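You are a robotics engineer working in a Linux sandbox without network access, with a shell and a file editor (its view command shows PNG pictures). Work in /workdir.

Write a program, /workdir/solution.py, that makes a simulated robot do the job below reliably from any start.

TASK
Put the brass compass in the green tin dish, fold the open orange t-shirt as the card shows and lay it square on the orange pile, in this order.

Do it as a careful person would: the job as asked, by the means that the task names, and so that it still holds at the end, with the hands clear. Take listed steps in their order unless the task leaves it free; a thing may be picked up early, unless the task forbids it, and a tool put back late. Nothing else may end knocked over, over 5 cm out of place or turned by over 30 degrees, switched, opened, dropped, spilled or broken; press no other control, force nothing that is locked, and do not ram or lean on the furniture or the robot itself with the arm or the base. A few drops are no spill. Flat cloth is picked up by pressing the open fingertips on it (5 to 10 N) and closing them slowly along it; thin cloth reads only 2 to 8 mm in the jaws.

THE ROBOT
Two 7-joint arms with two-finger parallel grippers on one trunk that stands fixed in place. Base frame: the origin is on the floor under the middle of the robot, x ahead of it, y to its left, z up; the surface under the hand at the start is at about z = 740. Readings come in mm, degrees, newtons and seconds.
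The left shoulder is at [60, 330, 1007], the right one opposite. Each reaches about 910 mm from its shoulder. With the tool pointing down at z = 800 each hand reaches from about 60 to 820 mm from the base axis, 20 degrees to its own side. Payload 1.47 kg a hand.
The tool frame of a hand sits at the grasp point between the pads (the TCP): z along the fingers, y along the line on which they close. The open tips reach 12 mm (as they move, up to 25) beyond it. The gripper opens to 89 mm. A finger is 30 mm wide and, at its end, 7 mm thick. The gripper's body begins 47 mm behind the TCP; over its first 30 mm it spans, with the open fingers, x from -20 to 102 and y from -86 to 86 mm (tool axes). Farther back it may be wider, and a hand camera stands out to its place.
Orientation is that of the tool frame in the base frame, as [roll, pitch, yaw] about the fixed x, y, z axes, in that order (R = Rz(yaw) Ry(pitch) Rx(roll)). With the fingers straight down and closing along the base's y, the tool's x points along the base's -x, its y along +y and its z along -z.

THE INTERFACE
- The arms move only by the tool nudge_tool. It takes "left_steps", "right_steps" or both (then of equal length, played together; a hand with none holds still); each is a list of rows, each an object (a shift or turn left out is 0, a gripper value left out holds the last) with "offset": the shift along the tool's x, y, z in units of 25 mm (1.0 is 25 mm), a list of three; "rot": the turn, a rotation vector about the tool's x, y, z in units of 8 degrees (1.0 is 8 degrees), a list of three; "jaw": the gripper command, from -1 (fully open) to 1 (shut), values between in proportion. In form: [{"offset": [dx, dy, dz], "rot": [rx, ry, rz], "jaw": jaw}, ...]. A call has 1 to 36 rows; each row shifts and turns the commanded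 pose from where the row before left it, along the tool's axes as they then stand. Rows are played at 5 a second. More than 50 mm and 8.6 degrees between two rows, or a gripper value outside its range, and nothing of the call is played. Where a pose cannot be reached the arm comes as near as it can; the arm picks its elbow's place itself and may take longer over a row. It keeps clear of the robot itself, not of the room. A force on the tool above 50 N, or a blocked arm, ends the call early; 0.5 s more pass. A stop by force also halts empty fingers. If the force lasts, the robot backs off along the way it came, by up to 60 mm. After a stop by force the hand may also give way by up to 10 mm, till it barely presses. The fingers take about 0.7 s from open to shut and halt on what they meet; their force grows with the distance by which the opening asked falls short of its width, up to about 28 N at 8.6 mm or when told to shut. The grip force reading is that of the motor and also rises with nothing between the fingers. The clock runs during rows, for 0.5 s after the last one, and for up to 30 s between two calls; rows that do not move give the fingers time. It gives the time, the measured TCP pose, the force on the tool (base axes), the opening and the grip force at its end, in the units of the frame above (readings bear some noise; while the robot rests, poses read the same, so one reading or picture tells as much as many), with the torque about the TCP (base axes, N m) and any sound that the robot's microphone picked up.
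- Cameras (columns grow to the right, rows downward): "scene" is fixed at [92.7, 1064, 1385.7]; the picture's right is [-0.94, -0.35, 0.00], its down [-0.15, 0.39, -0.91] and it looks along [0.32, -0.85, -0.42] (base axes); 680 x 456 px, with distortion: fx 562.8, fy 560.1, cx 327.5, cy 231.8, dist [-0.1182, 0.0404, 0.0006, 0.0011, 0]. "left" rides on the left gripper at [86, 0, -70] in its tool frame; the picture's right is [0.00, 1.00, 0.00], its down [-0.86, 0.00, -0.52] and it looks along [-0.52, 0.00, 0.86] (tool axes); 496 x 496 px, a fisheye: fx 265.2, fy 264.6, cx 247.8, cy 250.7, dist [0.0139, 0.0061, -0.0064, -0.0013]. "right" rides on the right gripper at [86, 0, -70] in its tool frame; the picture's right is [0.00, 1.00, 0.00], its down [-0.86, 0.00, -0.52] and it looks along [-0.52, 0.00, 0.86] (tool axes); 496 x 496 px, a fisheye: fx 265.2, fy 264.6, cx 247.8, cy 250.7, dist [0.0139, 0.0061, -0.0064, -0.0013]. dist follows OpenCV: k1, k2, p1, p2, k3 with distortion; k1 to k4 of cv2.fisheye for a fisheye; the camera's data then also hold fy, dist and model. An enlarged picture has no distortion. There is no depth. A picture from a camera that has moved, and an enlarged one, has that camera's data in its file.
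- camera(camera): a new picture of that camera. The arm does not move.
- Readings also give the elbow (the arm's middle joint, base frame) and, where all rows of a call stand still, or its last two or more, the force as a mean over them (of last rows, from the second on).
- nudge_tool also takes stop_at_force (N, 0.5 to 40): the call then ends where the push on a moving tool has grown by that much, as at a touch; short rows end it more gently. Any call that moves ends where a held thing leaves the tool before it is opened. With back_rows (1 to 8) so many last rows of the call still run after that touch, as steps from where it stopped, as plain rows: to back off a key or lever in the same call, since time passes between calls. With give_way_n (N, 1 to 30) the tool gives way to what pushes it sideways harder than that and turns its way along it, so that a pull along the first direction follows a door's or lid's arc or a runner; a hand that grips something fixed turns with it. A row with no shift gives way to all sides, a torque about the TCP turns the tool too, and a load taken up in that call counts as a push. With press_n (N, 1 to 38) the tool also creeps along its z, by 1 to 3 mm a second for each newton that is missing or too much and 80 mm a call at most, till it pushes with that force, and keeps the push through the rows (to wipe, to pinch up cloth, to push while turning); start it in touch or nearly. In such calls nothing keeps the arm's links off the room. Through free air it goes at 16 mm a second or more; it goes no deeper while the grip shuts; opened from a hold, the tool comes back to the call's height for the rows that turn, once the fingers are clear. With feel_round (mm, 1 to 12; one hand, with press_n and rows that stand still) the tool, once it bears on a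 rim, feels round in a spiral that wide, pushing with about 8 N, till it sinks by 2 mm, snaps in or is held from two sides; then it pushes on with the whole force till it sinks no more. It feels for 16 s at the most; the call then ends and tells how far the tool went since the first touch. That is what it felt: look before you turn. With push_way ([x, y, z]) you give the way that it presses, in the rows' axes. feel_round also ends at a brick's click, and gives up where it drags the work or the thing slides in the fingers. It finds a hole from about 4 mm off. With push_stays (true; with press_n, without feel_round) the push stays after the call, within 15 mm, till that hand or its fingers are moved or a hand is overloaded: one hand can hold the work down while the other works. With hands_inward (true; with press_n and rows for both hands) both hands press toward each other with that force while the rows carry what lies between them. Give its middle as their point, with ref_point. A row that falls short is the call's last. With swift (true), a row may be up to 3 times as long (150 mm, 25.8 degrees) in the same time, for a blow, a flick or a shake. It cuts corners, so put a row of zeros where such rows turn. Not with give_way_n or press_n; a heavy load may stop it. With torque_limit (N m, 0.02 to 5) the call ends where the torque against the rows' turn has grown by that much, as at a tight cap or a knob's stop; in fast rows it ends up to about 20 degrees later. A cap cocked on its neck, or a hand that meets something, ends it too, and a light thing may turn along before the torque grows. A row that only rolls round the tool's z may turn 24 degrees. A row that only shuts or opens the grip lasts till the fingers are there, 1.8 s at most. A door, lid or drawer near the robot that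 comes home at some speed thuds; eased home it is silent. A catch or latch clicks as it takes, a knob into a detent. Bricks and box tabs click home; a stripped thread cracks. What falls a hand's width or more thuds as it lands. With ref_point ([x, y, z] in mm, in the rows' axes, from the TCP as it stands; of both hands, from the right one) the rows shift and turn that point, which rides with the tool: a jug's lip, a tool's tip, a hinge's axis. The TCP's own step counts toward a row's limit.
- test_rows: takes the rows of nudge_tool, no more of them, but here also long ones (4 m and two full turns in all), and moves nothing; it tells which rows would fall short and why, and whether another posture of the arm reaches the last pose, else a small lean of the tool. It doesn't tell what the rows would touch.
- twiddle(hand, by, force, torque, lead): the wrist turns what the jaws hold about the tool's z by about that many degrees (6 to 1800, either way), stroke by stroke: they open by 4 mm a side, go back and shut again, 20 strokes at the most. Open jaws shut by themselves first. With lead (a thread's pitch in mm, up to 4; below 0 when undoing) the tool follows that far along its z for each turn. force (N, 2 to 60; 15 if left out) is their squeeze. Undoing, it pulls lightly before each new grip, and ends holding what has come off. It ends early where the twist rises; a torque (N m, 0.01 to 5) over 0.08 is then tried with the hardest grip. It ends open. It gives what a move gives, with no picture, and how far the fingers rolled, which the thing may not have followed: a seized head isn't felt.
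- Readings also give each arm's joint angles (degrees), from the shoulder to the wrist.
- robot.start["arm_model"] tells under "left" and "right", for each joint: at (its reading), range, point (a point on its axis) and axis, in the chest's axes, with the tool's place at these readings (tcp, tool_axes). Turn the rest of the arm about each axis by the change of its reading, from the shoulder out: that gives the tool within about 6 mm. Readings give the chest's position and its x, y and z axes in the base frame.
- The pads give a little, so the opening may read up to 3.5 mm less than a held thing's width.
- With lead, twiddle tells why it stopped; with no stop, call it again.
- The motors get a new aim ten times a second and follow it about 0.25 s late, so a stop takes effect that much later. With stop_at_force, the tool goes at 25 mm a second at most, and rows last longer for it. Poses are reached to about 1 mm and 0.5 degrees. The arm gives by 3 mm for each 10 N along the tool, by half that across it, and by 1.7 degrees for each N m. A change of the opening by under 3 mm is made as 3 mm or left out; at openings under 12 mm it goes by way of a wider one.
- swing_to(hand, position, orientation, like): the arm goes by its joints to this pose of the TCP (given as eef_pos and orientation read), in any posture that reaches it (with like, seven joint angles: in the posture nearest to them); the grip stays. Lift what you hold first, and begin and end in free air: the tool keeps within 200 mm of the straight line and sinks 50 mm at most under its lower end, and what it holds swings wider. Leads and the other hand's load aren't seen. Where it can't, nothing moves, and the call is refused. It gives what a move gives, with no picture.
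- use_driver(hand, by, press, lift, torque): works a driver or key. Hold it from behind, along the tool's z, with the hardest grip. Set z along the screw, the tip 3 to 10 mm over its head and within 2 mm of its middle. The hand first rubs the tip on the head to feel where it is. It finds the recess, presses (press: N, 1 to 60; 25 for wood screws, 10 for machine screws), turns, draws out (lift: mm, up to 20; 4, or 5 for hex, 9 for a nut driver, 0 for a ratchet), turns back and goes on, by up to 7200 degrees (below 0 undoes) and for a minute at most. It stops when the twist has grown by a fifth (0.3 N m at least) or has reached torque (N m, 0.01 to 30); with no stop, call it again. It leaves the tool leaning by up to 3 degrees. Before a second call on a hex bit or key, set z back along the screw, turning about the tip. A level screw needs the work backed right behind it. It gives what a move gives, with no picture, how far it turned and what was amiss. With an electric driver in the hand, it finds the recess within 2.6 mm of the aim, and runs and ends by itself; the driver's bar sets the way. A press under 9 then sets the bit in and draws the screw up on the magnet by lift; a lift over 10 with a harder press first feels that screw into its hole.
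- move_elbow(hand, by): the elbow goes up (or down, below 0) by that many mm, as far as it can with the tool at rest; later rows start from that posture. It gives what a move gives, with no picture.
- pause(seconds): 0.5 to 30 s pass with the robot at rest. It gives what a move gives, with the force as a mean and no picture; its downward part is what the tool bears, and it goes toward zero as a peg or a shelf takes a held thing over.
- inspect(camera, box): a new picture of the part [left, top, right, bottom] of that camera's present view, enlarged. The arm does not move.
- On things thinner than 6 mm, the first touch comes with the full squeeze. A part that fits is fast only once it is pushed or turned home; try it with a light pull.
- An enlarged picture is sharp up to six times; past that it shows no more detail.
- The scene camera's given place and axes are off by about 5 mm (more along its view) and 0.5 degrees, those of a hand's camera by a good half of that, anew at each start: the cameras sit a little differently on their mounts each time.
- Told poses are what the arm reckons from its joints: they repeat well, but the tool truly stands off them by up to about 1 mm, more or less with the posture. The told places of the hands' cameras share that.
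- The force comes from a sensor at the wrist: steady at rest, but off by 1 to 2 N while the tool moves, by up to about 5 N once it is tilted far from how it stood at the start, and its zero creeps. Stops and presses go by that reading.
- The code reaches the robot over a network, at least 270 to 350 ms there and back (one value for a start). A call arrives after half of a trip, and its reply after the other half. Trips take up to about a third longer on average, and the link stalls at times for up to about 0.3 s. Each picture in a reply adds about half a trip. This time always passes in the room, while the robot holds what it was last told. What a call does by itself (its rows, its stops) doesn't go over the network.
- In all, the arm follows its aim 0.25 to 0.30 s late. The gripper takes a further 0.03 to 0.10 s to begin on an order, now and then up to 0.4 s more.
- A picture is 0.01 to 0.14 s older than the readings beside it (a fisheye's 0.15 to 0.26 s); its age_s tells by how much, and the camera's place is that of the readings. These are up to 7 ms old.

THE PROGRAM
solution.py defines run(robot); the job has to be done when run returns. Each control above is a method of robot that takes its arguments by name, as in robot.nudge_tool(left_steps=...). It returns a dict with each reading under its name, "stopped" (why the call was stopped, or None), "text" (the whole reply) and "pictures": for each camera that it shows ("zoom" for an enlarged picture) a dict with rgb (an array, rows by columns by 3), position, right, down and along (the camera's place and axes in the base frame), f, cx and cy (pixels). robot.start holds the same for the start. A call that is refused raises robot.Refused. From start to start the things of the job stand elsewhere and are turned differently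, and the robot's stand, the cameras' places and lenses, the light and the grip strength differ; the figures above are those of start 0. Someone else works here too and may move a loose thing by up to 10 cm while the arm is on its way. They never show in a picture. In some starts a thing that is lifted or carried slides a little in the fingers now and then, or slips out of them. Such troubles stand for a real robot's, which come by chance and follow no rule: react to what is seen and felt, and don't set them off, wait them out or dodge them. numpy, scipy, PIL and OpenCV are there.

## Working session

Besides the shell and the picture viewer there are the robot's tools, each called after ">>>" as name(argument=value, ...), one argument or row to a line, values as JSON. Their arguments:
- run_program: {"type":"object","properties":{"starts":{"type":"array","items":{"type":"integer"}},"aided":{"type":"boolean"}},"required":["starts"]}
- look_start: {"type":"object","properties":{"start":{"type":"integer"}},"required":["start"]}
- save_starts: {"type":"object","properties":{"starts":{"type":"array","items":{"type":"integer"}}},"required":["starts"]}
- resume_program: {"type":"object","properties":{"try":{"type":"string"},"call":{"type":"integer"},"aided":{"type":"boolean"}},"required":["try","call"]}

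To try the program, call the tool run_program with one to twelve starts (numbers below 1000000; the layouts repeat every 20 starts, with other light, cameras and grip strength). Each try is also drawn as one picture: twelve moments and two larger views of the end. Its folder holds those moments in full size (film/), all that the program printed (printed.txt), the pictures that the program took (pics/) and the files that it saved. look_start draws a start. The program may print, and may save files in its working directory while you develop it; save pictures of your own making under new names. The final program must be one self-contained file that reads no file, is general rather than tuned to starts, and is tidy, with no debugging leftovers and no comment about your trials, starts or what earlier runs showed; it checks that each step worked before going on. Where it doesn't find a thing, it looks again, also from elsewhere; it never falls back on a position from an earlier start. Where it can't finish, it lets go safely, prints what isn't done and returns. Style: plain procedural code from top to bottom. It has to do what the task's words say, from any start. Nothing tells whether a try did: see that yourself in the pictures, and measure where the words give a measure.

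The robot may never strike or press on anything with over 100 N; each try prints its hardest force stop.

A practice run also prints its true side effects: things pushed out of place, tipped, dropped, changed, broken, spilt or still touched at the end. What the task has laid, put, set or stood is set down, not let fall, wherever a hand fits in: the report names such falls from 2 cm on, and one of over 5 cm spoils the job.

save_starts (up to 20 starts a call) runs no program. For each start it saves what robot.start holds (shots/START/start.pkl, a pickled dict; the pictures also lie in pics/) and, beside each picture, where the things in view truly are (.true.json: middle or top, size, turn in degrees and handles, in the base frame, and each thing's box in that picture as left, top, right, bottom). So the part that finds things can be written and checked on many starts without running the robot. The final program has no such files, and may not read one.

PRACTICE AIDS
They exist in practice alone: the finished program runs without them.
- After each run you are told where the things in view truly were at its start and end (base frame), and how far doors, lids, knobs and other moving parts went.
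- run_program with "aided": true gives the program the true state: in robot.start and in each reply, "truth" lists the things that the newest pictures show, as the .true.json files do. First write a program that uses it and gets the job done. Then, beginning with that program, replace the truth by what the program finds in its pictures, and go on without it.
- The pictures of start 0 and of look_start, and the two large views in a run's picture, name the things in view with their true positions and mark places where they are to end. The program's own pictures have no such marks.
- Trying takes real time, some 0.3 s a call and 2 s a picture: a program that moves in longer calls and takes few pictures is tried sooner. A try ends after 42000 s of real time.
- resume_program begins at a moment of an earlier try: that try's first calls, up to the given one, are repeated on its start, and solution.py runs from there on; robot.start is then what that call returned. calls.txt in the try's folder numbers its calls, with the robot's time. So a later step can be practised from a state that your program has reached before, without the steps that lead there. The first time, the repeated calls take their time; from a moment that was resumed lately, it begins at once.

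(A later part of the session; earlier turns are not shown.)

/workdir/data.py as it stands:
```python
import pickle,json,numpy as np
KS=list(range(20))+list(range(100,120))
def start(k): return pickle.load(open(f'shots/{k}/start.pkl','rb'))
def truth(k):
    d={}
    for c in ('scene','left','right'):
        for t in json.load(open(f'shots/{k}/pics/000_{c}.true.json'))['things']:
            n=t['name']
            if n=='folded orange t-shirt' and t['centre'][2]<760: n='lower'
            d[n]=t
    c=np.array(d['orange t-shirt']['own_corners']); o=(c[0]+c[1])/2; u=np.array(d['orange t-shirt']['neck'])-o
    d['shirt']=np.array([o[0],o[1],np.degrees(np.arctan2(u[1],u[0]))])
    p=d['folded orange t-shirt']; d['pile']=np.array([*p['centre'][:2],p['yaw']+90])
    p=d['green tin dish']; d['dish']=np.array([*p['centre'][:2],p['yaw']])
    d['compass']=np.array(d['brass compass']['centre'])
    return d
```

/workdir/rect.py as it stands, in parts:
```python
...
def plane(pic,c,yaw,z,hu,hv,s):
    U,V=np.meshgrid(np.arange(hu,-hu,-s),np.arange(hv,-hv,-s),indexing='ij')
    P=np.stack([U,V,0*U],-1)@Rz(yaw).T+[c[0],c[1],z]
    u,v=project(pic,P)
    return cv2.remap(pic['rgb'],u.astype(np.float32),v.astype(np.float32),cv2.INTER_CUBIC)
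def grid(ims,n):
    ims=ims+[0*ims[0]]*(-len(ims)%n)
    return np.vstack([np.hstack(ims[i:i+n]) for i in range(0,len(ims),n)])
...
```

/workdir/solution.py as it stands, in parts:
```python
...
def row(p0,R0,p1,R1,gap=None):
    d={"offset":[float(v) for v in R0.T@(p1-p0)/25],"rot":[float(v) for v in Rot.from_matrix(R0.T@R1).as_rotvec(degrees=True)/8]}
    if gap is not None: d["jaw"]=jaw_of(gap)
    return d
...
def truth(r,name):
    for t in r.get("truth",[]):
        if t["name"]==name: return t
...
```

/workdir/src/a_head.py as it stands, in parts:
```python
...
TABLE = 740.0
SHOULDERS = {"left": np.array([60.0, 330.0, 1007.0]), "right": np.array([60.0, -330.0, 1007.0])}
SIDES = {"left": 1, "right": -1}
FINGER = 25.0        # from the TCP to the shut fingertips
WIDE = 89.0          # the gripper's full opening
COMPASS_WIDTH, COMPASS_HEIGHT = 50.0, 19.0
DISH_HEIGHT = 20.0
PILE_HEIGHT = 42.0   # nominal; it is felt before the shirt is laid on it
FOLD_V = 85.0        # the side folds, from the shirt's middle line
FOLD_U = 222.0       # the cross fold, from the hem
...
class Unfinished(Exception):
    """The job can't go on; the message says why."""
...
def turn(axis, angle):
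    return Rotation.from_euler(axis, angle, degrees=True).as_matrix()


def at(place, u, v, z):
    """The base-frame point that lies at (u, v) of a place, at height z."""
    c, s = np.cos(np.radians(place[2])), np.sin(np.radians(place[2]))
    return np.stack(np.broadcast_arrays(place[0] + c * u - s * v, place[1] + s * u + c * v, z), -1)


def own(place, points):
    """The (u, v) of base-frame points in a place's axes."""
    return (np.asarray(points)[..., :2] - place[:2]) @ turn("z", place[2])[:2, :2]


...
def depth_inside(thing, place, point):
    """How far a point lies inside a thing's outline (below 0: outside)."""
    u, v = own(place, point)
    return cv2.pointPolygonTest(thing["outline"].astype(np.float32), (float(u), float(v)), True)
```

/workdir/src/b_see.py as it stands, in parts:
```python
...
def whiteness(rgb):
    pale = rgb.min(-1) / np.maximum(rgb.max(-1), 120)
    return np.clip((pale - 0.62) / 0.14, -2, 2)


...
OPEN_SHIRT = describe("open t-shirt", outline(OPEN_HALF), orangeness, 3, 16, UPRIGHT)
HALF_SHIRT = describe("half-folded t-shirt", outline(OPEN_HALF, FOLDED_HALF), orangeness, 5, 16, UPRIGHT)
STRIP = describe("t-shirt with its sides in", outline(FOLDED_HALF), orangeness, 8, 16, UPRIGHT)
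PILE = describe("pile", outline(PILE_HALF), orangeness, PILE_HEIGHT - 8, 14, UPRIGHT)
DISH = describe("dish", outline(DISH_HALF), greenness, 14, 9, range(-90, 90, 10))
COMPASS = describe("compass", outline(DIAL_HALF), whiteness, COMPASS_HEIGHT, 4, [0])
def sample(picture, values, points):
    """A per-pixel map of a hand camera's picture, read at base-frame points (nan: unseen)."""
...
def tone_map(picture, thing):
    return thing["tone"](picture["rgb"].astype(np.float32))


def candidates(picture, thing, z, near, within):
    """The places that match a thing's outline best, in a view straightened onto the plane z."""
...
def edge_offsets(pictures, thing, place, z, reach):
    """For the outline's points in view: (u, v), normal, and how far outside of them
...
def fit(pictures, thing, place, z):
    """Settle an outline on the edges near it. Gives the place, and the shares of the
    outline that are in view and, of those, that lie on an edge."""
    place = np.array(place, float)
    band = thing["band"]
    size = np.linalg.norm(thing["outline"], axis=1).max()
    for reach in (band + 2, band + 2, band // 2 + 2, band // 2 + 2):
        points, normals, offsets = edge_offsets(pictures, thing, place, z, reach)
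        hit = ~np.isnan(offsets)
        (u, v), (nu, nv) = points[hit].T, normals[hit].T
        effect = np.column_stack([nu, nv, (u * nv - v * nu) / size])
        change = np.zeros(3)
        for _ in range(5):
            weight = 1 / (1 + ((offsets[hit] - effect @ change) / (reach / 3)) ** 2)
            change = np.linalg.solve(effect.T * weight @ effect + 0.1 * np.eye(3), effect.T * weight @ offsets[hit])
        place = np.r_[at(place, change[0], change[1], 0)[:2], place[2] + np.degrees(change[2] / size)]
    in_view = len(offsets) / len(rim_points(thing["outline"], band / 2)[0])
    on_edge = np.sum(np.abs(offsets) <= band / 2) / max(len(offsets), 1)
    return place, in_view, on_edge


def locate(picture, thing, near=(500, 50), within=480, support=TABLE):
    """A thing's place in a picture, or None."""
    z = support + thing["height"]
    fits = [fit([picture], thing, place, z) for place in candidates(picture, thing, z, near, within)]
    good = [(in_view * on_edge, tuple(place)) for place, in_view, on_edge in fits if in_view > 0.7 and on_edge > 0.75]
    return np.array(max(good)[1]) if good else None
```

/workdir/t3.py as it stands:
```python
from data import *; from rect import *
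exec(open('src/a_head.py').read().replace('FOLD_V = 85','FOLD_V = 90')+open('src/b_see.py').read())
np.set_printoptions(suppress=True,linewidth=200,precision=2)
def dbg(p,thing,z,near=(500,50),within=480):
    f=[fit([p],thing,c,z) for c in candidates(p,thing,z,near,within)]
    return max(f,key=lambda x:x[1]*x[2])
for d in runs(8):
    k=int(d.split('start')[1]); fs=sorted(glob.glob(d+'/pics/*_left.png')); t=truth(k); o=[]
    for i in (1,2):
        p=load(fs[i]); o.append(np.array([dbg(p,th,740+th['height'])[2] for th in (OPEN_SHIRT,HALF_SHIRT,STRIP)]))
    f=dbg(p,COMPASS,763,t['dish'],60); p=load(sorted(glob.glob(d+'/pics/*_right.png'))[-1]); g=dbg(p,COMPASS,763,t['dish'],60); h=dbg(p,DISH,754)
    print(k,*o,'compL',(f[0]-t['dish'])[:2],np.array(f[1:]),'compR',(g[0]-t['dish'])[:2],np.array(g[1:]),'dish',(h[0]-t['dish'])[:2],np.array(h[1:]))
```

View /workdir/view/a.jpg

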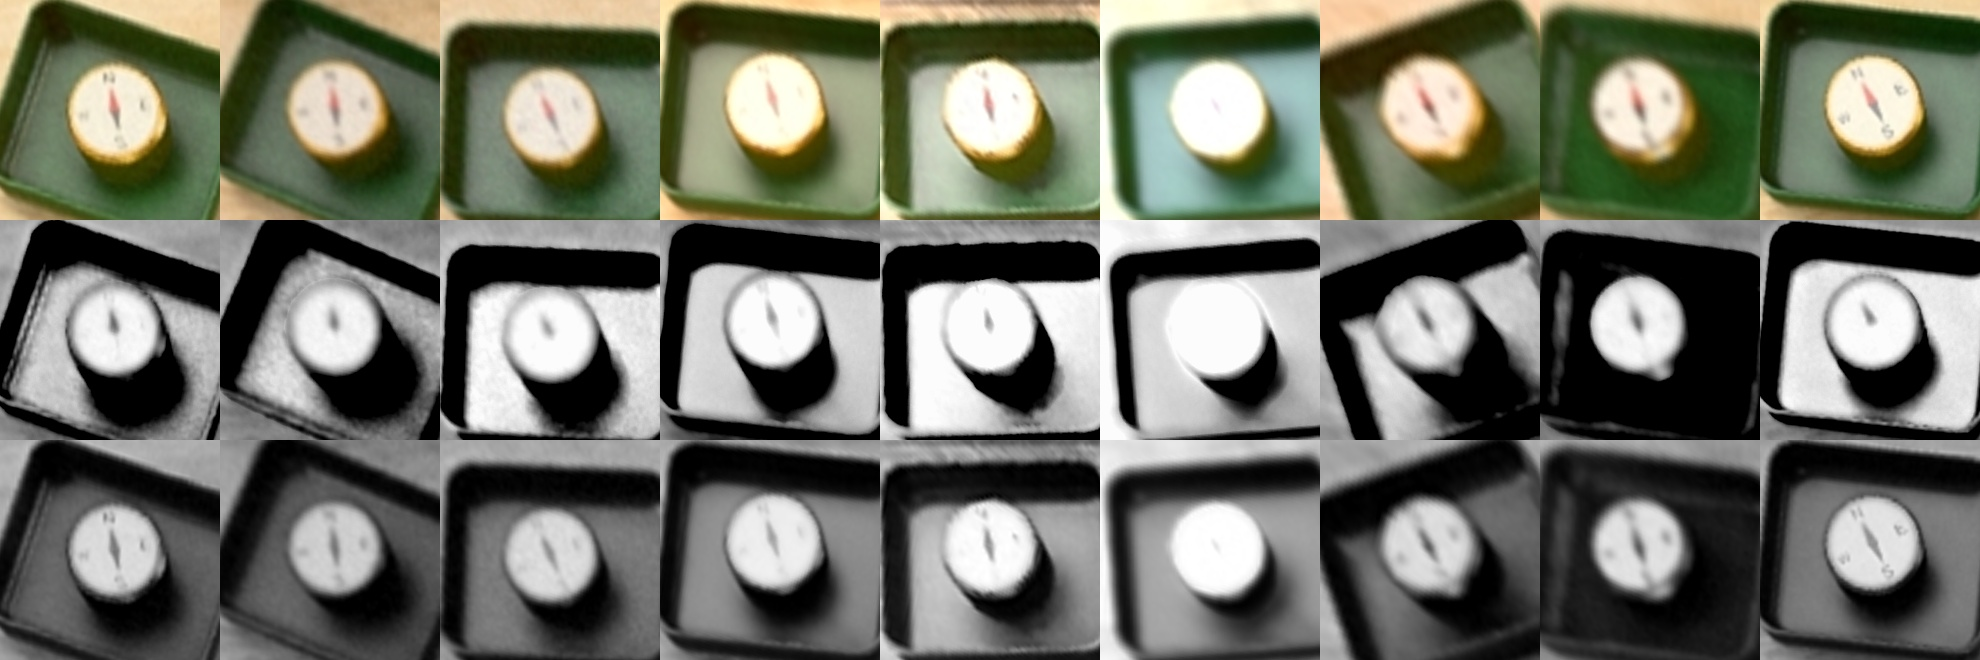

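```bash
cd /workdir && python3 - <<'E'
s=open('src/b_see.py').read()
s=s.replace('''    pale = rgb.min(-1) / np.maximum(rgb.max(-1), 120)
    return np.clip((pale - 0.62) / 0.14, -2, 2)
''','''    return (rgb.min(-1) - 160) / 70
''')
s=s[:s.index('def locate(')]+'''def locate(picture, thing, near, within, support=TABLE):
    """A thing's place in a picture, or None."""
    z = support + thing["height"]
    fits = [fit([picture], thing, place, z) for place in candidates(picture, thing, z, near, within)]
    place, in_view, on_edge = max(fits, key=lambda result: result[1] * result[2])
    return place if in_view > 0.7 and on_edge > 0.75 else None


def locate_compass(picture, pile, near, within):
    """The compass's middle and the height of what it lies on, or None."""
    for support in (TABLE + PILE_HEIGHT, TABLE + 2):
        place = locate(picture, COMPASS, near, within, support)
        if place is not None and (depth_inside(PILE, pile, place) > 0) == (support > TABLE + 10):
            return np.array([place[0], place[1], support])
    return None


def print_middle(picture, place, us, z):
    """The (u, v) of the white chest print between two values of u, or None if there is none."""
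    u, v = np.meshgrid(np.arange(*us, 2.0), np.arange(-70, 71, 2.0))
    white = sample(picture, tone_map(picture, PILE), at(place, u, v, z)) < -0.3
    return np.array([u[white].mean(), v[white].mean()]) if white.sum() > 200 else None

'''
open('src/b_see.py','w').write(s)
E
cat > src/c_move.py <<'E'

# ---------------------------------------------------------------- moving

readings = {}

# Fingertip place, spin of the tool about the vertical, and the arm's posture there.
STANCES = {
    ("left", "down"): ((420, 200, 1055), 0, (-7, -15, 20, 118, 5, 76, -162)),
    ("right", "down"): ((400, -180, 1020), 0, (25, -15, 0, 125, 0, 70, -152)),
    ("right", "along"): ((350, -140, 950), -180, (45, -5, 0, 130, 0, 55, 40)),
    ("left", "across"): ((480, 300, 920), 270, (10, -4, 0, 126, 18, 54, 98)),
    ("right", "across"): ((450, -80, 920), 90, (36, 17, 0, 101, 16, 56, 111)),
}


def tool(yaw, spin=0, lean=0):
    """Fingers down and closing along v, then spun about the vertical, then leaning toward +u."""
    return turn("z", yaw) @ turn("y", -lean) @ turn("z", spin) @ np.diag([-1.0, 1.0, -1.0])


def axes(hand):
    return Rotation.from_euler("xyz", readings[hand + "_orientation"], degrees=True).as_matrix()


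def tip(hand):
    return np.array(readings[hand + "_eef_pos"]) + FINGER * axes(hand)[:, 2]


def gap(hand):
    return readings[hand + "_finger_gap"]


def jaw(opening):
    return float(np.clip(1 - 2 * opening / WIDE, -1, 1))


def lean_to_reach(targets, yaw):
    """The least lean along u at which each (hand, fingertip point) is in easy reach."""
    def strain(lean):
        worst = 0
        for hand, point in targets:
            wrist = point - 272 * tool(yaw, 0, lean)[:, 2] - SHOULDERS[hand]
            out = np.hypot(wrist[0], wrist[1])
            worst = max(worst, 200 - out, out - 62 - np.sqrt(649 ** 2 - wrist[2] ** 2))
        return worst
    return min(sorted(range(-14, 31), key=abs), key=strain)


def move(robot, paths, step=40, **options):
    """Take the hands together through their lists of (fingertip point, axes, opening),
    at `step` mm a row. Tells whether they got to the end."""
    poses = {hand: [(tip(hand), axes(hand), None)] for hand in paths}
    for leg in zip(*paths.values()):
        legs, count = {}, 1
        for hand, (point, rotation, opening) in zip(paths, leg):
            start, start_rotation, _ = poses[hand][-1]
            swing = Rotation.from_matrix(start_rotation.T @ rotation).as_rotvec()
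            legs[hand] = (start, point - start, start_rotation, swing, opening)
            count = max(count, np.linalg.norm(point - start) / step, np.degrees(np.linalg.norm(swing)) / 7)
        count = int(np.ceil(count))
        for hand, (start, shift, start_rotation, swing, opening) in legs.items():
            for share in np.arange(1, count + 1) / count:
                rotation = start_rotation @ Rotation.from_rotvec(share * swing).as_matrix()
                poses[hand].append((start + share * shift, rotation, opening))
    rows = {hand: [] for hand in paths}
    for hand in paths:
        for (before, old, _), (after, new, opening) in zip(poses[hand], poses[hand][1:]):
            shift = (after - FINGER * new[:, 2]) - (before - FINGER * old[:, 2])
            rows[hand].append({"offset": (old.T @ shift / 25).tolist(), "jaw": jaw(opening),
                               "rot": (Rotation.from_matrix(old.T @ new).as_rotvec(degrees=True) / 8).tolist()})
    for first in range(0, len(rows[hand]), 36):
        steps = {hand + "_steps": rows[hand][first:first + 36] for hand in paths}
        readings.update(robot.nudge_tool(**steps, **options))
        if readings["stopped"]:
            return False
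    return all(np.linalg.norm(tip(hand) - paths[hand][-1][0]) < 10 for hand in paths)


def grip(robot, hands, openings, **options):
    """Work the fingers alone, one opening a row."""
    rows = [{"jaw": jaw(opening)} for opening in openings]
    readings.update(robot.nudge_tool(**{hand + "_steps": rows for hand in hands}, **options))


def rise(robot, hands, height, opening):
    paths = {hand: [(np.r_[tip(hand)[:2], max(tip(hand)[2], height)], axes(hand), opening)] for hand in hands}
    move(robot, paths)


def touch_down(robot, hand, lowest, opening):
    """Lower a hand gently till it meets something. Tells whether it did."""
    move(robot, {hand: [(np.r_[tip(hand)[:2], lowest], axes(hand), opening)]}, step=4, stop_at_force=3)
    return bool(readings["stopped"])


def take_stance(robot, hand, name):
    point, spin, posture = STANCES[hand, name]
    rotation = tool(0, spin)
    readings.update(robot.swing_to(
        hand=hand, position=(np.array(point) - FINGER * rotation[:, 2]).tolist(), like=list(posture),
        orientation=Rotation.from_matrix(rotation).as_euler("xyz", degrees=True).tolist()))


def photo(robot, hand):
    return robot.camera(camera=hand)["pictures"][hand]


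def views(robot, hand, over, height):
    """Pictures from an empty hand above a point, then from other places around it."""
    for shift in ((0, 0), (90, 0), (0, 90), (0, -90), (-60, 0)):
        point = np.array([np.clip(over[0] + shift[0], 300, 620), over[1] + shift[1], height])
        if np.linalg.norm(point - tip(hand)) > 5 or gap(hand) < WIDE - 5:
            move(robot, {hand: [(point, axes(hand), WIDE)]})
        yield photo(robot, hand)


def find(robot, hand, thing, over, near, within):
    for picture in views(robot, hand, over, TABLE + 280):
        place = locate(picture, thing, near, within)
        if place is not None:
            return place
    raise Unfinished(f"the {thing['name']} was not found")

E
cat > src/d_job.py <<'E'

# ---------------------------------------------------------------- the compass

RIGHT_OF_TABLE = np.array([400.0, -180.0])


def look_at_right_side(robot):
    """The places of the pile and the dish, and the compass with what it lies on."""
    pile = dish = None
    for picture in views(robot, "right", RIGHT_OF_TABLE, TABLE + 280):
        pile = locate(picture, PILE, (450, -180), 260) if pile is None else pile
        dish = locate(picture, DISH, (550, -180), 330) if dish is None else dish
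        if pile is not None and dish is not None:
            compass = locate_compass(picture, pile, (pile[:2] + dish[:2]) / 2, 290)
            if compass is not None:
                return pile, dish, compass
    raise Unfinished(f"the {'pile' if pile is None else 'dish' if dish is None else 'compass'} was not found")


def lies_in_dish(compass, dish):
    return depth_inside(DISH, dish, compass) > COMPASS_WIDTH / 2 - 2


def free_yaw(compass, pile, dish):
    """The yaw nearest to straight at which both fingers come down clear of the pile's and the dish's edges."""
    def clearance(yaw):
        fingers = at((compass[0], compass[1], yaw), 0, np.array([-40, 40]), 0)
        room = [abs(depth_inside(DISH, dish, finger)) for finger in fingers]
        if compass[2] < TABLE + 10:
            room += [-depth_inside(PILE, pile, finger) for finger in fingers]
        return min(room + [22])
    return max((0, -30, 30, -60, -90), key=clearance)


def pick_compass(robot, compass, pile, dish):
    """Tells whether the right hand holds the compass afterwards."""
    rotation = tool(free_yaw(compass, pile, dish))
    for _ in range(4):
        move(robot, {"right": [(np.r_[compass[:2], TABLE + PILE_HEIGHT + 75], rotation, WIDE)]})
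        aim, compass = compass, locate_compass(photo(robot, "right"), pile, compass, 130)
        if compass is None:
            return False
        if np.linalg.norm(compass - aim) < 12:
            break
    above = compass + [0, 0, COMPASS_HEIGHT]
    move(robot, {"right": [(above + [0, 0, 20], rotation, 74), (above, rotation, 74)]})
    blocked = touch_down(robot, "right", compass[2] + 2, 74)
    if not blocked or tip("right")[2] < compass[2] + 4:
        grip(robot, ["right"], [0])
        if abs(gap("right") - COMPASS_WIDTH) < 6:
            return True
        grip(robot, ["right"], [74])
    rise(robot, ["right"], TABLE + PILE_HEIGHT + 75, 74)
    return False


def place_compass(robot, dish):
    """Carry the compass low to the dish, which the left hand's camera watches, and set it down."""
    height = TABLE + PILE_HEIGHT + 18
    rise(robot, ["right"], height, 0)
    for _ in range(4):
        yaw = (dish[2] + 135) % 180 - 135
        move(robot, {"right": [(np.r_[dish[:2], height], tool(yaw), 0)]})
        seen = locate(photo(robot, "left"), DISH, dish, 130)
        if gap("right") < 30 or seen is None or np.linalg.norm(seen[:2] - dish[:2]) < 14:
            break
        dish = seen
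    if gap("right") > 30:
        move(robot, {"right": [(np.r_[tip("right")[:2], TABLE + DISH_HEIGHT + 14], axes("right"), 0)]})
        touch_down(robot, "right", TABLE, 0)
    grip(robot, ["right"], [62, 62])
    rise(robot, ["right"], TABLE + 140, 62)


def put_compass_in_dish(robot):
    take_stance(robot, "right", "down")
    take_stance(robot, "left", "down")
    for _ in range(6):
        move(robot, {"right": [(np.r_[RIGHT_OF_TABLE, TABLE + 280], tool(0), WIDE)],
                     "left": [(np.array([450, 110, TABLE + 300]), tool(0), WIDE)]})
        pile, dish, compass = look_at_right_side(robot)
        if lies_in_dish(compass, dish):
            return pile, dish
        if pick_compass(robot, compass, pile, dish):
            place_compass(robot, dish)
    raise Unfinished("the compass would not stay in the dish")


def feel_pile_top(robot, pile):
    expected = TABLE + PILE_HEIGHT
    move(robot, {"right": [(at(pile, 0, 0, expected + 70), tool(0), 0), (at(pile, 0, 0, expected + 25), tool(0), 0)]})
    felt = touch_down(robot, "right", expected - 25, 0)
    top = tip("right")[2]
    rise(robot, ["right"], TABLE + 190, WIDE)
    if not felt:
        raise Unfinished("the pile is not where it was seen")
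    return top


# ---------------------------------------------------------------- the shirt

LEFT_OF_TABLE = np.array([420.0, 210.0])
SIDE_GRIPS = {"left": (402, 0), "right": (20, -180)}      # u of the pinch, spin of the tool
CROSS_GRIPS = {"left": (71, 270), "right": (-71, 90)}     # v of the pinch, spin of the tool
SIDE_BITE, CROSS_BITE = 34, 50                             # the openings that gather the ridge
CROSS_PULL, CROSS_OVER, CROSS_END, CROSS_OPEN, CROSS_SWEEP, CROSS_LOW = 2, 55, -85, 24, 35, 18


def look_at_shirt(robot):
    """How far the shirt is folded, and its place (the middle of the hem)."""
    for picture in views(robot, "left", LEFT_OF_TABLE, TABLE + 315):
        for stage in (OPEN_SHIRT, HALF_SHIRT, STRIP):
            place = locate(picture, stage, (280, 200), 200)
            if place is not None:
                if print_middle(picture, place, (220, 350), TABLE + stage["height"]) is None:
                    raise Unfinished("the t-shirt does not lie face up")
                return stage, place, picture
    raise Unfinished("the t-shirt was not found lying flat")


def pinch_line(robot, stage, place, overview, grips, bite):
    """Pinch up the cloth with both hands, each at its (u, v, spin, lean).
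    Gives the shirt's place as seen from close by, or None if they don't both hold it."""
    z = TABLE + stage["height"]

    def poses(height):
        return {hand: [(at(place, u, v, z + height + 15 * abs(np.sin(np.radians(lean)))),
                        tool(place[2], spin, lean), bite)] for hand, (u, v, spin, lean) in grips.items()}

    if not move(robot, poses(90)):
        return None
    close_views = [photo(robot, hand) for hand in grips]
    if fit(close_views, stage, place, z)[2] < 0.6:
        return None
    place = fit(close_views + [overview], stage, place, z)[0]
    move(robot, poses(2))
    grip(robot, grips, [bite] * 4 + [0], press_n=7)
    if all(gap(hand) > 2.3 for hand in grips):
        move(robot, {hand: [(tip(hand) + [0, 0, 28], axes(hand), 0)] for hand in grips}, step=14)
        if all(gap(hand) > 2.3 for hand in grips):
            return place
        move(robot, poses(2), step=14)
    grip(robot, grips, [bite, bite])
    move(robot, poses(90))
    return None


def fold_side(robot, stage, place, overview, obstacles):
    """Fold the right side of the open shirt, or the left side of the half-folded one, to the back."""
    if stage is OPEN_SHIRT:
        # The lay-down drags the shirt flat and toward the middle of the table, as far as there is room.
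        line, outward, height, run = -FOLD_V, -1, 172, 190
        end = max(np.clip(55 - place[1], -200, -110), own(place, obstacles)[:, 1].max() + 65)
        slide = (end - line) * np.tan(np.radians(place[2])) - 5
    else:
        # The first fold must stay on the table: no higher than the shirt is wide, and no drag.
        line, outward, height, run = FOLD_V, 1, 2 * FOLD_V - 14, 2 * FOLD_V - 10
        end, slide = line + 2, 0
    top = end - outward * run
    far_u = SIDE_GRIPS["left"][0]
    lean = lean_to_reach([("left", at(place, far_u, line, TABLE + 90)),
                          ("left", at(place, far_u + slide, top, TABLE + height)),
                          ("left", at(place, far_u + slide, end + outward * 35, TABLE + 90))], place[2])
    grips = {hand: (u, line, spin, lean if hand == "left" else 0) for hand, (u, spin) in SIDE_GRIPS.items()}
    place = pinch_line(robot, stage, place, overview, grips, SIDE_BITE)
    if place is None:
        return
    held = {hand: (own(place, tip(hand))[0] + 2 * SIDES[hand] + slide, axes(hand)) for hand in grips}

    def through(*points):
        return {hand: [(at(place, u, v, TABLE + 2 + z), rotation, opening) for v, z, opening in points]
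                for hand, (u, rotation) in held.items()}

    move(robot, through((line + 0.8 * (top - line), 0.9 * height, 0), (top, height, 0), (top, height, 0)), step=22)
    move(robot, through((end - outward * 15, 25, 0), (end, 12, 0)), step=18)
    clear = end + outward * 35
    move(robot, through(*[(end, 12, 16)] * 3, (clear, 14, 16)), step=10)
    move(robot, through((clear, 90, SIDE_BITE)))
    move(robot, {"left": [(np.r_[LEFT_OF_TABLE, TABLE + 315], tool(0), WIDE)],
                 "right": [(np.array(STANCES["right", "along"][0]), tool(0, -180), WIDE)]})


def fold_sides(robot, pile, dish):
    obstacles = np.vstack([at(pile, *PILE["outline"].T, 0), at(dish, *DISH["outline"].T, 0)])
    take_stance(robot, "right", "along")
    for _ in range(7):
        stage, place, overview = look_at_shirt(robot)
        if stage is STRIP:
            return place, overview
        fold_side(robot, stage, place, overview, obstacles)
    raise Unfinished("the sides could not be folded in")


def fold_onto_pile(robot, strip, overview, pile, pile_top):
    """Lift the strip by its middle, so that the hem hangs behind the collar, and lay it on the pile.
    Tells whether the hands got hold of it."""
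    take_stance(robot, "right", "across")
    take_stance(robot, "left", "across")
    grips = {hand: (FOLD_U, v, spin, 0) for hand, (v, spin) in CROSS_GRIPS.items()}
    strip = pinch_line(robot, STRIP, strip, overview, grips, CROSS_BITE)
    if strip is None:
        return False
    held = {hand: own(strip, tip(hand))[1] + CROSS_PULL * SIDES[hand] for hand in grips}

    def through(*points):
        paths = {hand: [] for hand in grips}
        for place, u, z, opening in points:
            tips = [(hand, at(place, u, v, z)) for hand, v in held.items()]
            lean = lean_to_reach(tips, place[2])
            for hand, point in tips:
                paths[hand].append((point, tool(place[2], CROSS_GRIPS[hand][1], lean), opening))
        return paths

    hang = FOLD_U - CROSS_BITE / 2 + 5
    start, end, low = 114 + CROSS_OVER, CROSS_END, pile_top + CROSS_LOW
    move(robot, through((strip, FOLD_U, pile_top + hang + 15, 0)), step=20)
    move(robot, through((pile, start, pile_top + hang + 15, 0), (pile, start, pile_top + hang, 0)), step=22)
    move(robot, through((pile, start - 90, pile_top + hang - 45, 0), (pile, end + 20, low + 16, 0),
                        (pile, end, low, 0)), step=18)
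    move(robot, through(*[(pile, end, low, CROSS_OPEN)] * 3, (pile, end - CROSS_SWEEP, low + 4, CROSS_OPEN)), step=10)
    move(robot, through((pile, end - CROSS_SWEEP, low + 55, CROSS_OPEN), (pile, 0, pile_top + 180, CROSS_OPEN)))
    return True


def fold_and_stack(robot, pile, dish, pile_top):
    for _ in range(3):
        strip, overview = fold_sides(robot, pile, dish)
        pile = find(robot, "right", PILE, pile + [30, 0, 0], pile, 125)
        laid = fold_onto_pile(robot, strip, overview, pile, pile_top)
        rise(robot, SIDES, TABLE + 190, WIDE)
        take_stance(robot, "left", "down")
        if laid:
            take_stance(robot, "right", "down")
            return pile
    raise Unfinished("the t-shirt could not be picked up by its middle")


def check_stack(robot, pile, pile_top):
    """Measure the laid shirt's outline against the pile's."""
    z = pile_top + 14
    for picture in views(robot, "right", pile, TABLE + 300):
        points, normals, offsets = edge_offsets([picture], PILE, pile, z, 30)
        sides = [offsets[normals @ direction > 0.7] for direction in ((1, 0), (-1, 0), (0, 1), (0, -1))]
        if all(np.isfinite(side).sum() > 8 for side in sides):
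            worst = max(abs(np.nanmedian(side)) for side in sides)
            if worst > 15:
                raise Unfinished(f"an edge of the folded t-shirt is {worst:.0f} mm off the pile's")
            if print_middle(picture, pile, (-100, 20), z) is None:
                raise Unfinished("the folded t-shirt does not show its front on top")
            return
    raise Unfinished("the folded t-shirt's edges were not seen on the pile")


# ---------------------------------------------------------------- the job

def let_go(robot):
    """Set down whatever the hands hold, and lift them clear."""
    for hand in SIDES:
        if 1 < gap(hand) < 55 and readings[hand + "_gripper_force"] > 2:
            touch_down(robot, hand, TABLE + 5, 0)
            grip(robot, [hand], [gap(hand) + 15] * 2)
        rise(robot, [hand], TABLE + 190, max(gap(hand), 20))


def run(robot):
    readings.update(robot.start)
    left_to_do = ["put the compass in the dish", "fold the t-shirt and lay it square on the pile"]
    try:
        pile, dish = put_compass_in_dish(robot)
        left_to_do.pop(0)
        pile_top = feel_pile_top(robot, pile)
        pile = fold_and_stack(robot, pile, dish, pile_top)
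        check_stack(robot, pile, pile_top)
        print("Done: the compass is in the dish and the folded t-shirt lies on the pile.")
    except (Unfinished, robot.Refused) as trouble:
        print(f"Not done: {'; '.join(left_to_do)} ({trouble}).")
        let_go(robot)
E
cat > src/dev.py <<'E'


# ---- DEV ONLY
import time
def log(*a):
    with open("log.txt","a") as f: print(*a,file=f)
class Spy:
    def __init__(s,r): s.r=r; s.start=r.start; s.Refused=r.Refused; s.t0=time.time(); s.n=0; s.truth={}
    def __getattr__(s,name):
        def f(**k):
            import sys
            r=getattr(s.r,name)(**k); s.n+=1
            who=[x.name for x in __import__("traceback").extract_stack()[-4:-1]]
            for t in r.get("truth",[]): s.truth[t["name"]]=t
            if "left_eef_pos" in r and name not in("camera","inspect"):
                log(s.n,"/".join(who),"t=%.1f"%r["clock"],"real=%.0f"%(time.time()-s.t0),*["| %s %s %s F%s gap %.1f g %.0f"%(h[0],np.round(r[h+"_eef_pos"]).astype(int),np.round(r[h+"_orientation"]).astype(int),np.round(r[h+"_wrist_force"]).astype(int),r[h+"_finger_gap"],r[h+"_gripper_force"]) for h in SIDES],
                    *[l[:110] for l in r["text"].split("\n") if not l.startswith(("clock","left_","right_","chest"))])
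            else: log(s.n,"/".join(who),name,k)
            return r
        return f
_locate=locate
def locate(picture,thing,*a):
    p=_locate(picture,thing,*a); log("   locate",thing["name"],None if p is None else np.round(p,1)); return p
_fit=fit
def fit(pictures,thing,place,z):
    r=_fit(pictures,thing,place,z)
    if len(pictures)>1: log("   fit",len(pictures),np.round(r[0]-place,1),np.round(r[1:],2))
    return r
def snap(robot,c,half=170):
    p=robot.start["pictures"]["scene"]
    P=np.array([[c[0]+x,c[1]+y,z] for x in (-half,half) for y in (-130,130) for z in (740,880)])-p["position"]
    x,y,z=(P@np.array(p[k]) for k in("right","down","along")); u=p["cx"]+p["f"]*x/z; v=p["cy"]+p["f"]*y/z
    return robot.inspect(camera="scene",box=[int(max(0,u.min())),int(max(0,v.min())),int(min(679,u.max())),int(min(455,v.max()))])
_check=check_stack
def check_stack(robot,pile,top):
    snap(robot,pile); t=robot.truth.get("orange t-shirt")
    if t: log("   final top",t["top_z"],"pile_top %.1f"%top,"pile",np.round(pile,1),"centre",np.round(own(pile,t["centre"])),"corners",np.round(own(pile,t["own_corners"])).tolist(),"neck",np.round(own(pile,t["neck"])))
    log("   PILE",*np.round(pile,1),round(top,1))
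    _check(robot,pile,top)
_run=run
def layout(robot):
    T=[t for t in robot.start.get("truth",[]) if t["name"]=="green tin dish"]
    D=[(671,-208),(596,-239),(649,-274),(684,-304),(597,-225),(669,-198),(597,-192),(628,-244),(650,-165),(598,-186),(595,-183),(631,-222),(604,-73),(644,-216),(600,-254),(571,-125),(609,-144),(570,-193),(647,-200),(594,-264)]
    return int(np.argmin(np.linalg.norm(np.array(D)-T[0]["centre"][:2],axis=1))) if T else -1
def variant(robot,k): pass
def run(robot):
    robot=Spy(robot); variant(robot,layout(robot)); _run(robot)
E
cat > mk.sh <<'E'
#!/bin/bash
cd /workdir; cat src/a_head.py src/b_see.py src/c_move.py src/d_job.py "$@" > solution.py
E
cat > exp/v1.py <<'E'
# compass only, with injected drops
def variant(robot,k):
    global fold_and_stack,check_stack,place_compass
    fold_and_stack=lambda r,p,d,t: (print("top %.1f"%t),p)[1]
    check_stack=lambda *a: None
    old=place_compass; n=[0]
    def pc(robot,dish):
        n[0]+=1
        if n[0]==1 and k%2:
            p=tip("right"); rise(robot,["right"],800,0); q=np.r_[dish[:2],800]; p[2]=800
            d=np.linalg.norm(q-p); back={1:85,3:60,5:100,7:45,9:75,11:25}.get(k,70)
            move(robot,{"right":[(q+(p-q)/d*back,axes("right"),0)]}); grip(robot,["right"],[70]); grip(robot,["right"],[0]); snap(robot,q)
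        old(robot,dish)
    place_compass=pc
E
./mk.sh src/dev.py exp/v1.py; python3 t2.py | grep -A2 comp; python3 t3.py | cut -c36-; python3 -c "import solution"
```

```text
comp found 37 not [  1.  14. 105.]
  mean [-0.48 -0.95  0.32  1.    1.    0.36  0.43] sd [2.24 2.15 2.74] 
  min [-4.97 -5.18 -5.67  1.    0.94  0.27  0.32] max [4.4  3.04 6.53 1.   1.   0.46 0.56]
--
xcompT found 0 not 1.0
 compL [5.28 0.01] [1.   0.54] compR [-0.11 -2.4 ] [1.   0.92] dish [-0.01 -1.22] [0.97 0.99]
 compL [-1.08  1.55] [1.   0.67] compR [ 0.87 -2.25] [1. 1.] dish [ 0.9 -1.3] [1. 1.]
 compL [-1.06  9.65] [1.   0.46] compR [-2.86 -0.43] [1. 1.] dish [-1.08 -0.45] [1.   0.99]
 compL [ -3.23 -11.17] [1.   0.67] compR [ 4.65 -1.41] [1.   0.94] dish [ 5.44 -1.26] [1.   0.97]
 compL [0.65 3.03] [1.  0.6] compR [ 1.75 -0.15] [1.   0.77] dish [2.28 1.27] [1.   0.99]
 compL [  5.45 -12.32] [1.   0.94] compR [-0.54 -4.43] [1.   0.75] dish [-0.05 -3.89] [1. 1.]
] compL [-0.13  0.5 ] [1.   0.48] compR [2.93 1.12] [1.   0.94] dish [ 0.2  -0.28] [1.   0.77]
] compL [ 0.77 -7.38] [1.   0.73] compR [2.73 6.12] [1.   0.94] dish [2.09 5.87] [1.   0.99]
] compL [0.51 2.41] [1.   0.62] compR [ 3.57 -1.12] [1.   0.96] dish [ 5.45 -1.59] [0.89 1.  ]
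```

```bash
cd /workdir && sed -i 's|np.abs(offsets) <= band / 2)|np.abs(offsets) <= band / 2 + 1)|' src/b_see.py && python3 t3.py | cut -c1-36,70-110; ./mk.sh src/dev.py exp/v1.py
```

```text
0 [0.62 1.   0.58] [0.41 0.52 0.93] pR [-0.11 -2.4 ] [1.   0.92] dish [-0.01 
1 [0.61 1.   0.61] [0.33 0.56 0.97] ompR [ 0.87 -2.25] [1. 1.] dish [ 0.9 -1.
3 [0.57 0.85 0.5 ] [0.31 0.51 0.89] ompR [-2.86 -0.43] [1. 1.] dish [-1.08 -0
4 [0.6  0.98 0.64] [0.35 0.56 0.99]  compR [ 4.65 -1.41] [1.   0.94] dish [ 5
8 [0.62 1.   0.65] [0.41 0.56 0.98] pR [ 1.75 -0.15] [1.   0.81] dish [2.28 1
9 [0.62 1.   0.65] [0.38 0.55 0.99]  compR [-0.54 -4.43] [1.   0.94] dish [-0
12 [0.64 0.99 0.65] [0.39 0.56 0.99]compR [2.93 1.12] [1.   0.94] dish [ 0.2 
14 [0.62 1.   0.65] [0.33 0.54 0.97]compR [2.73 6.12] [1.   0.94] dish [2.09 
19 [0.62 0.99 0.59] [0.33 0.48 0.89]mpR [ 3.57 -1.12] [1.   0.98] dish [ 5.45
```

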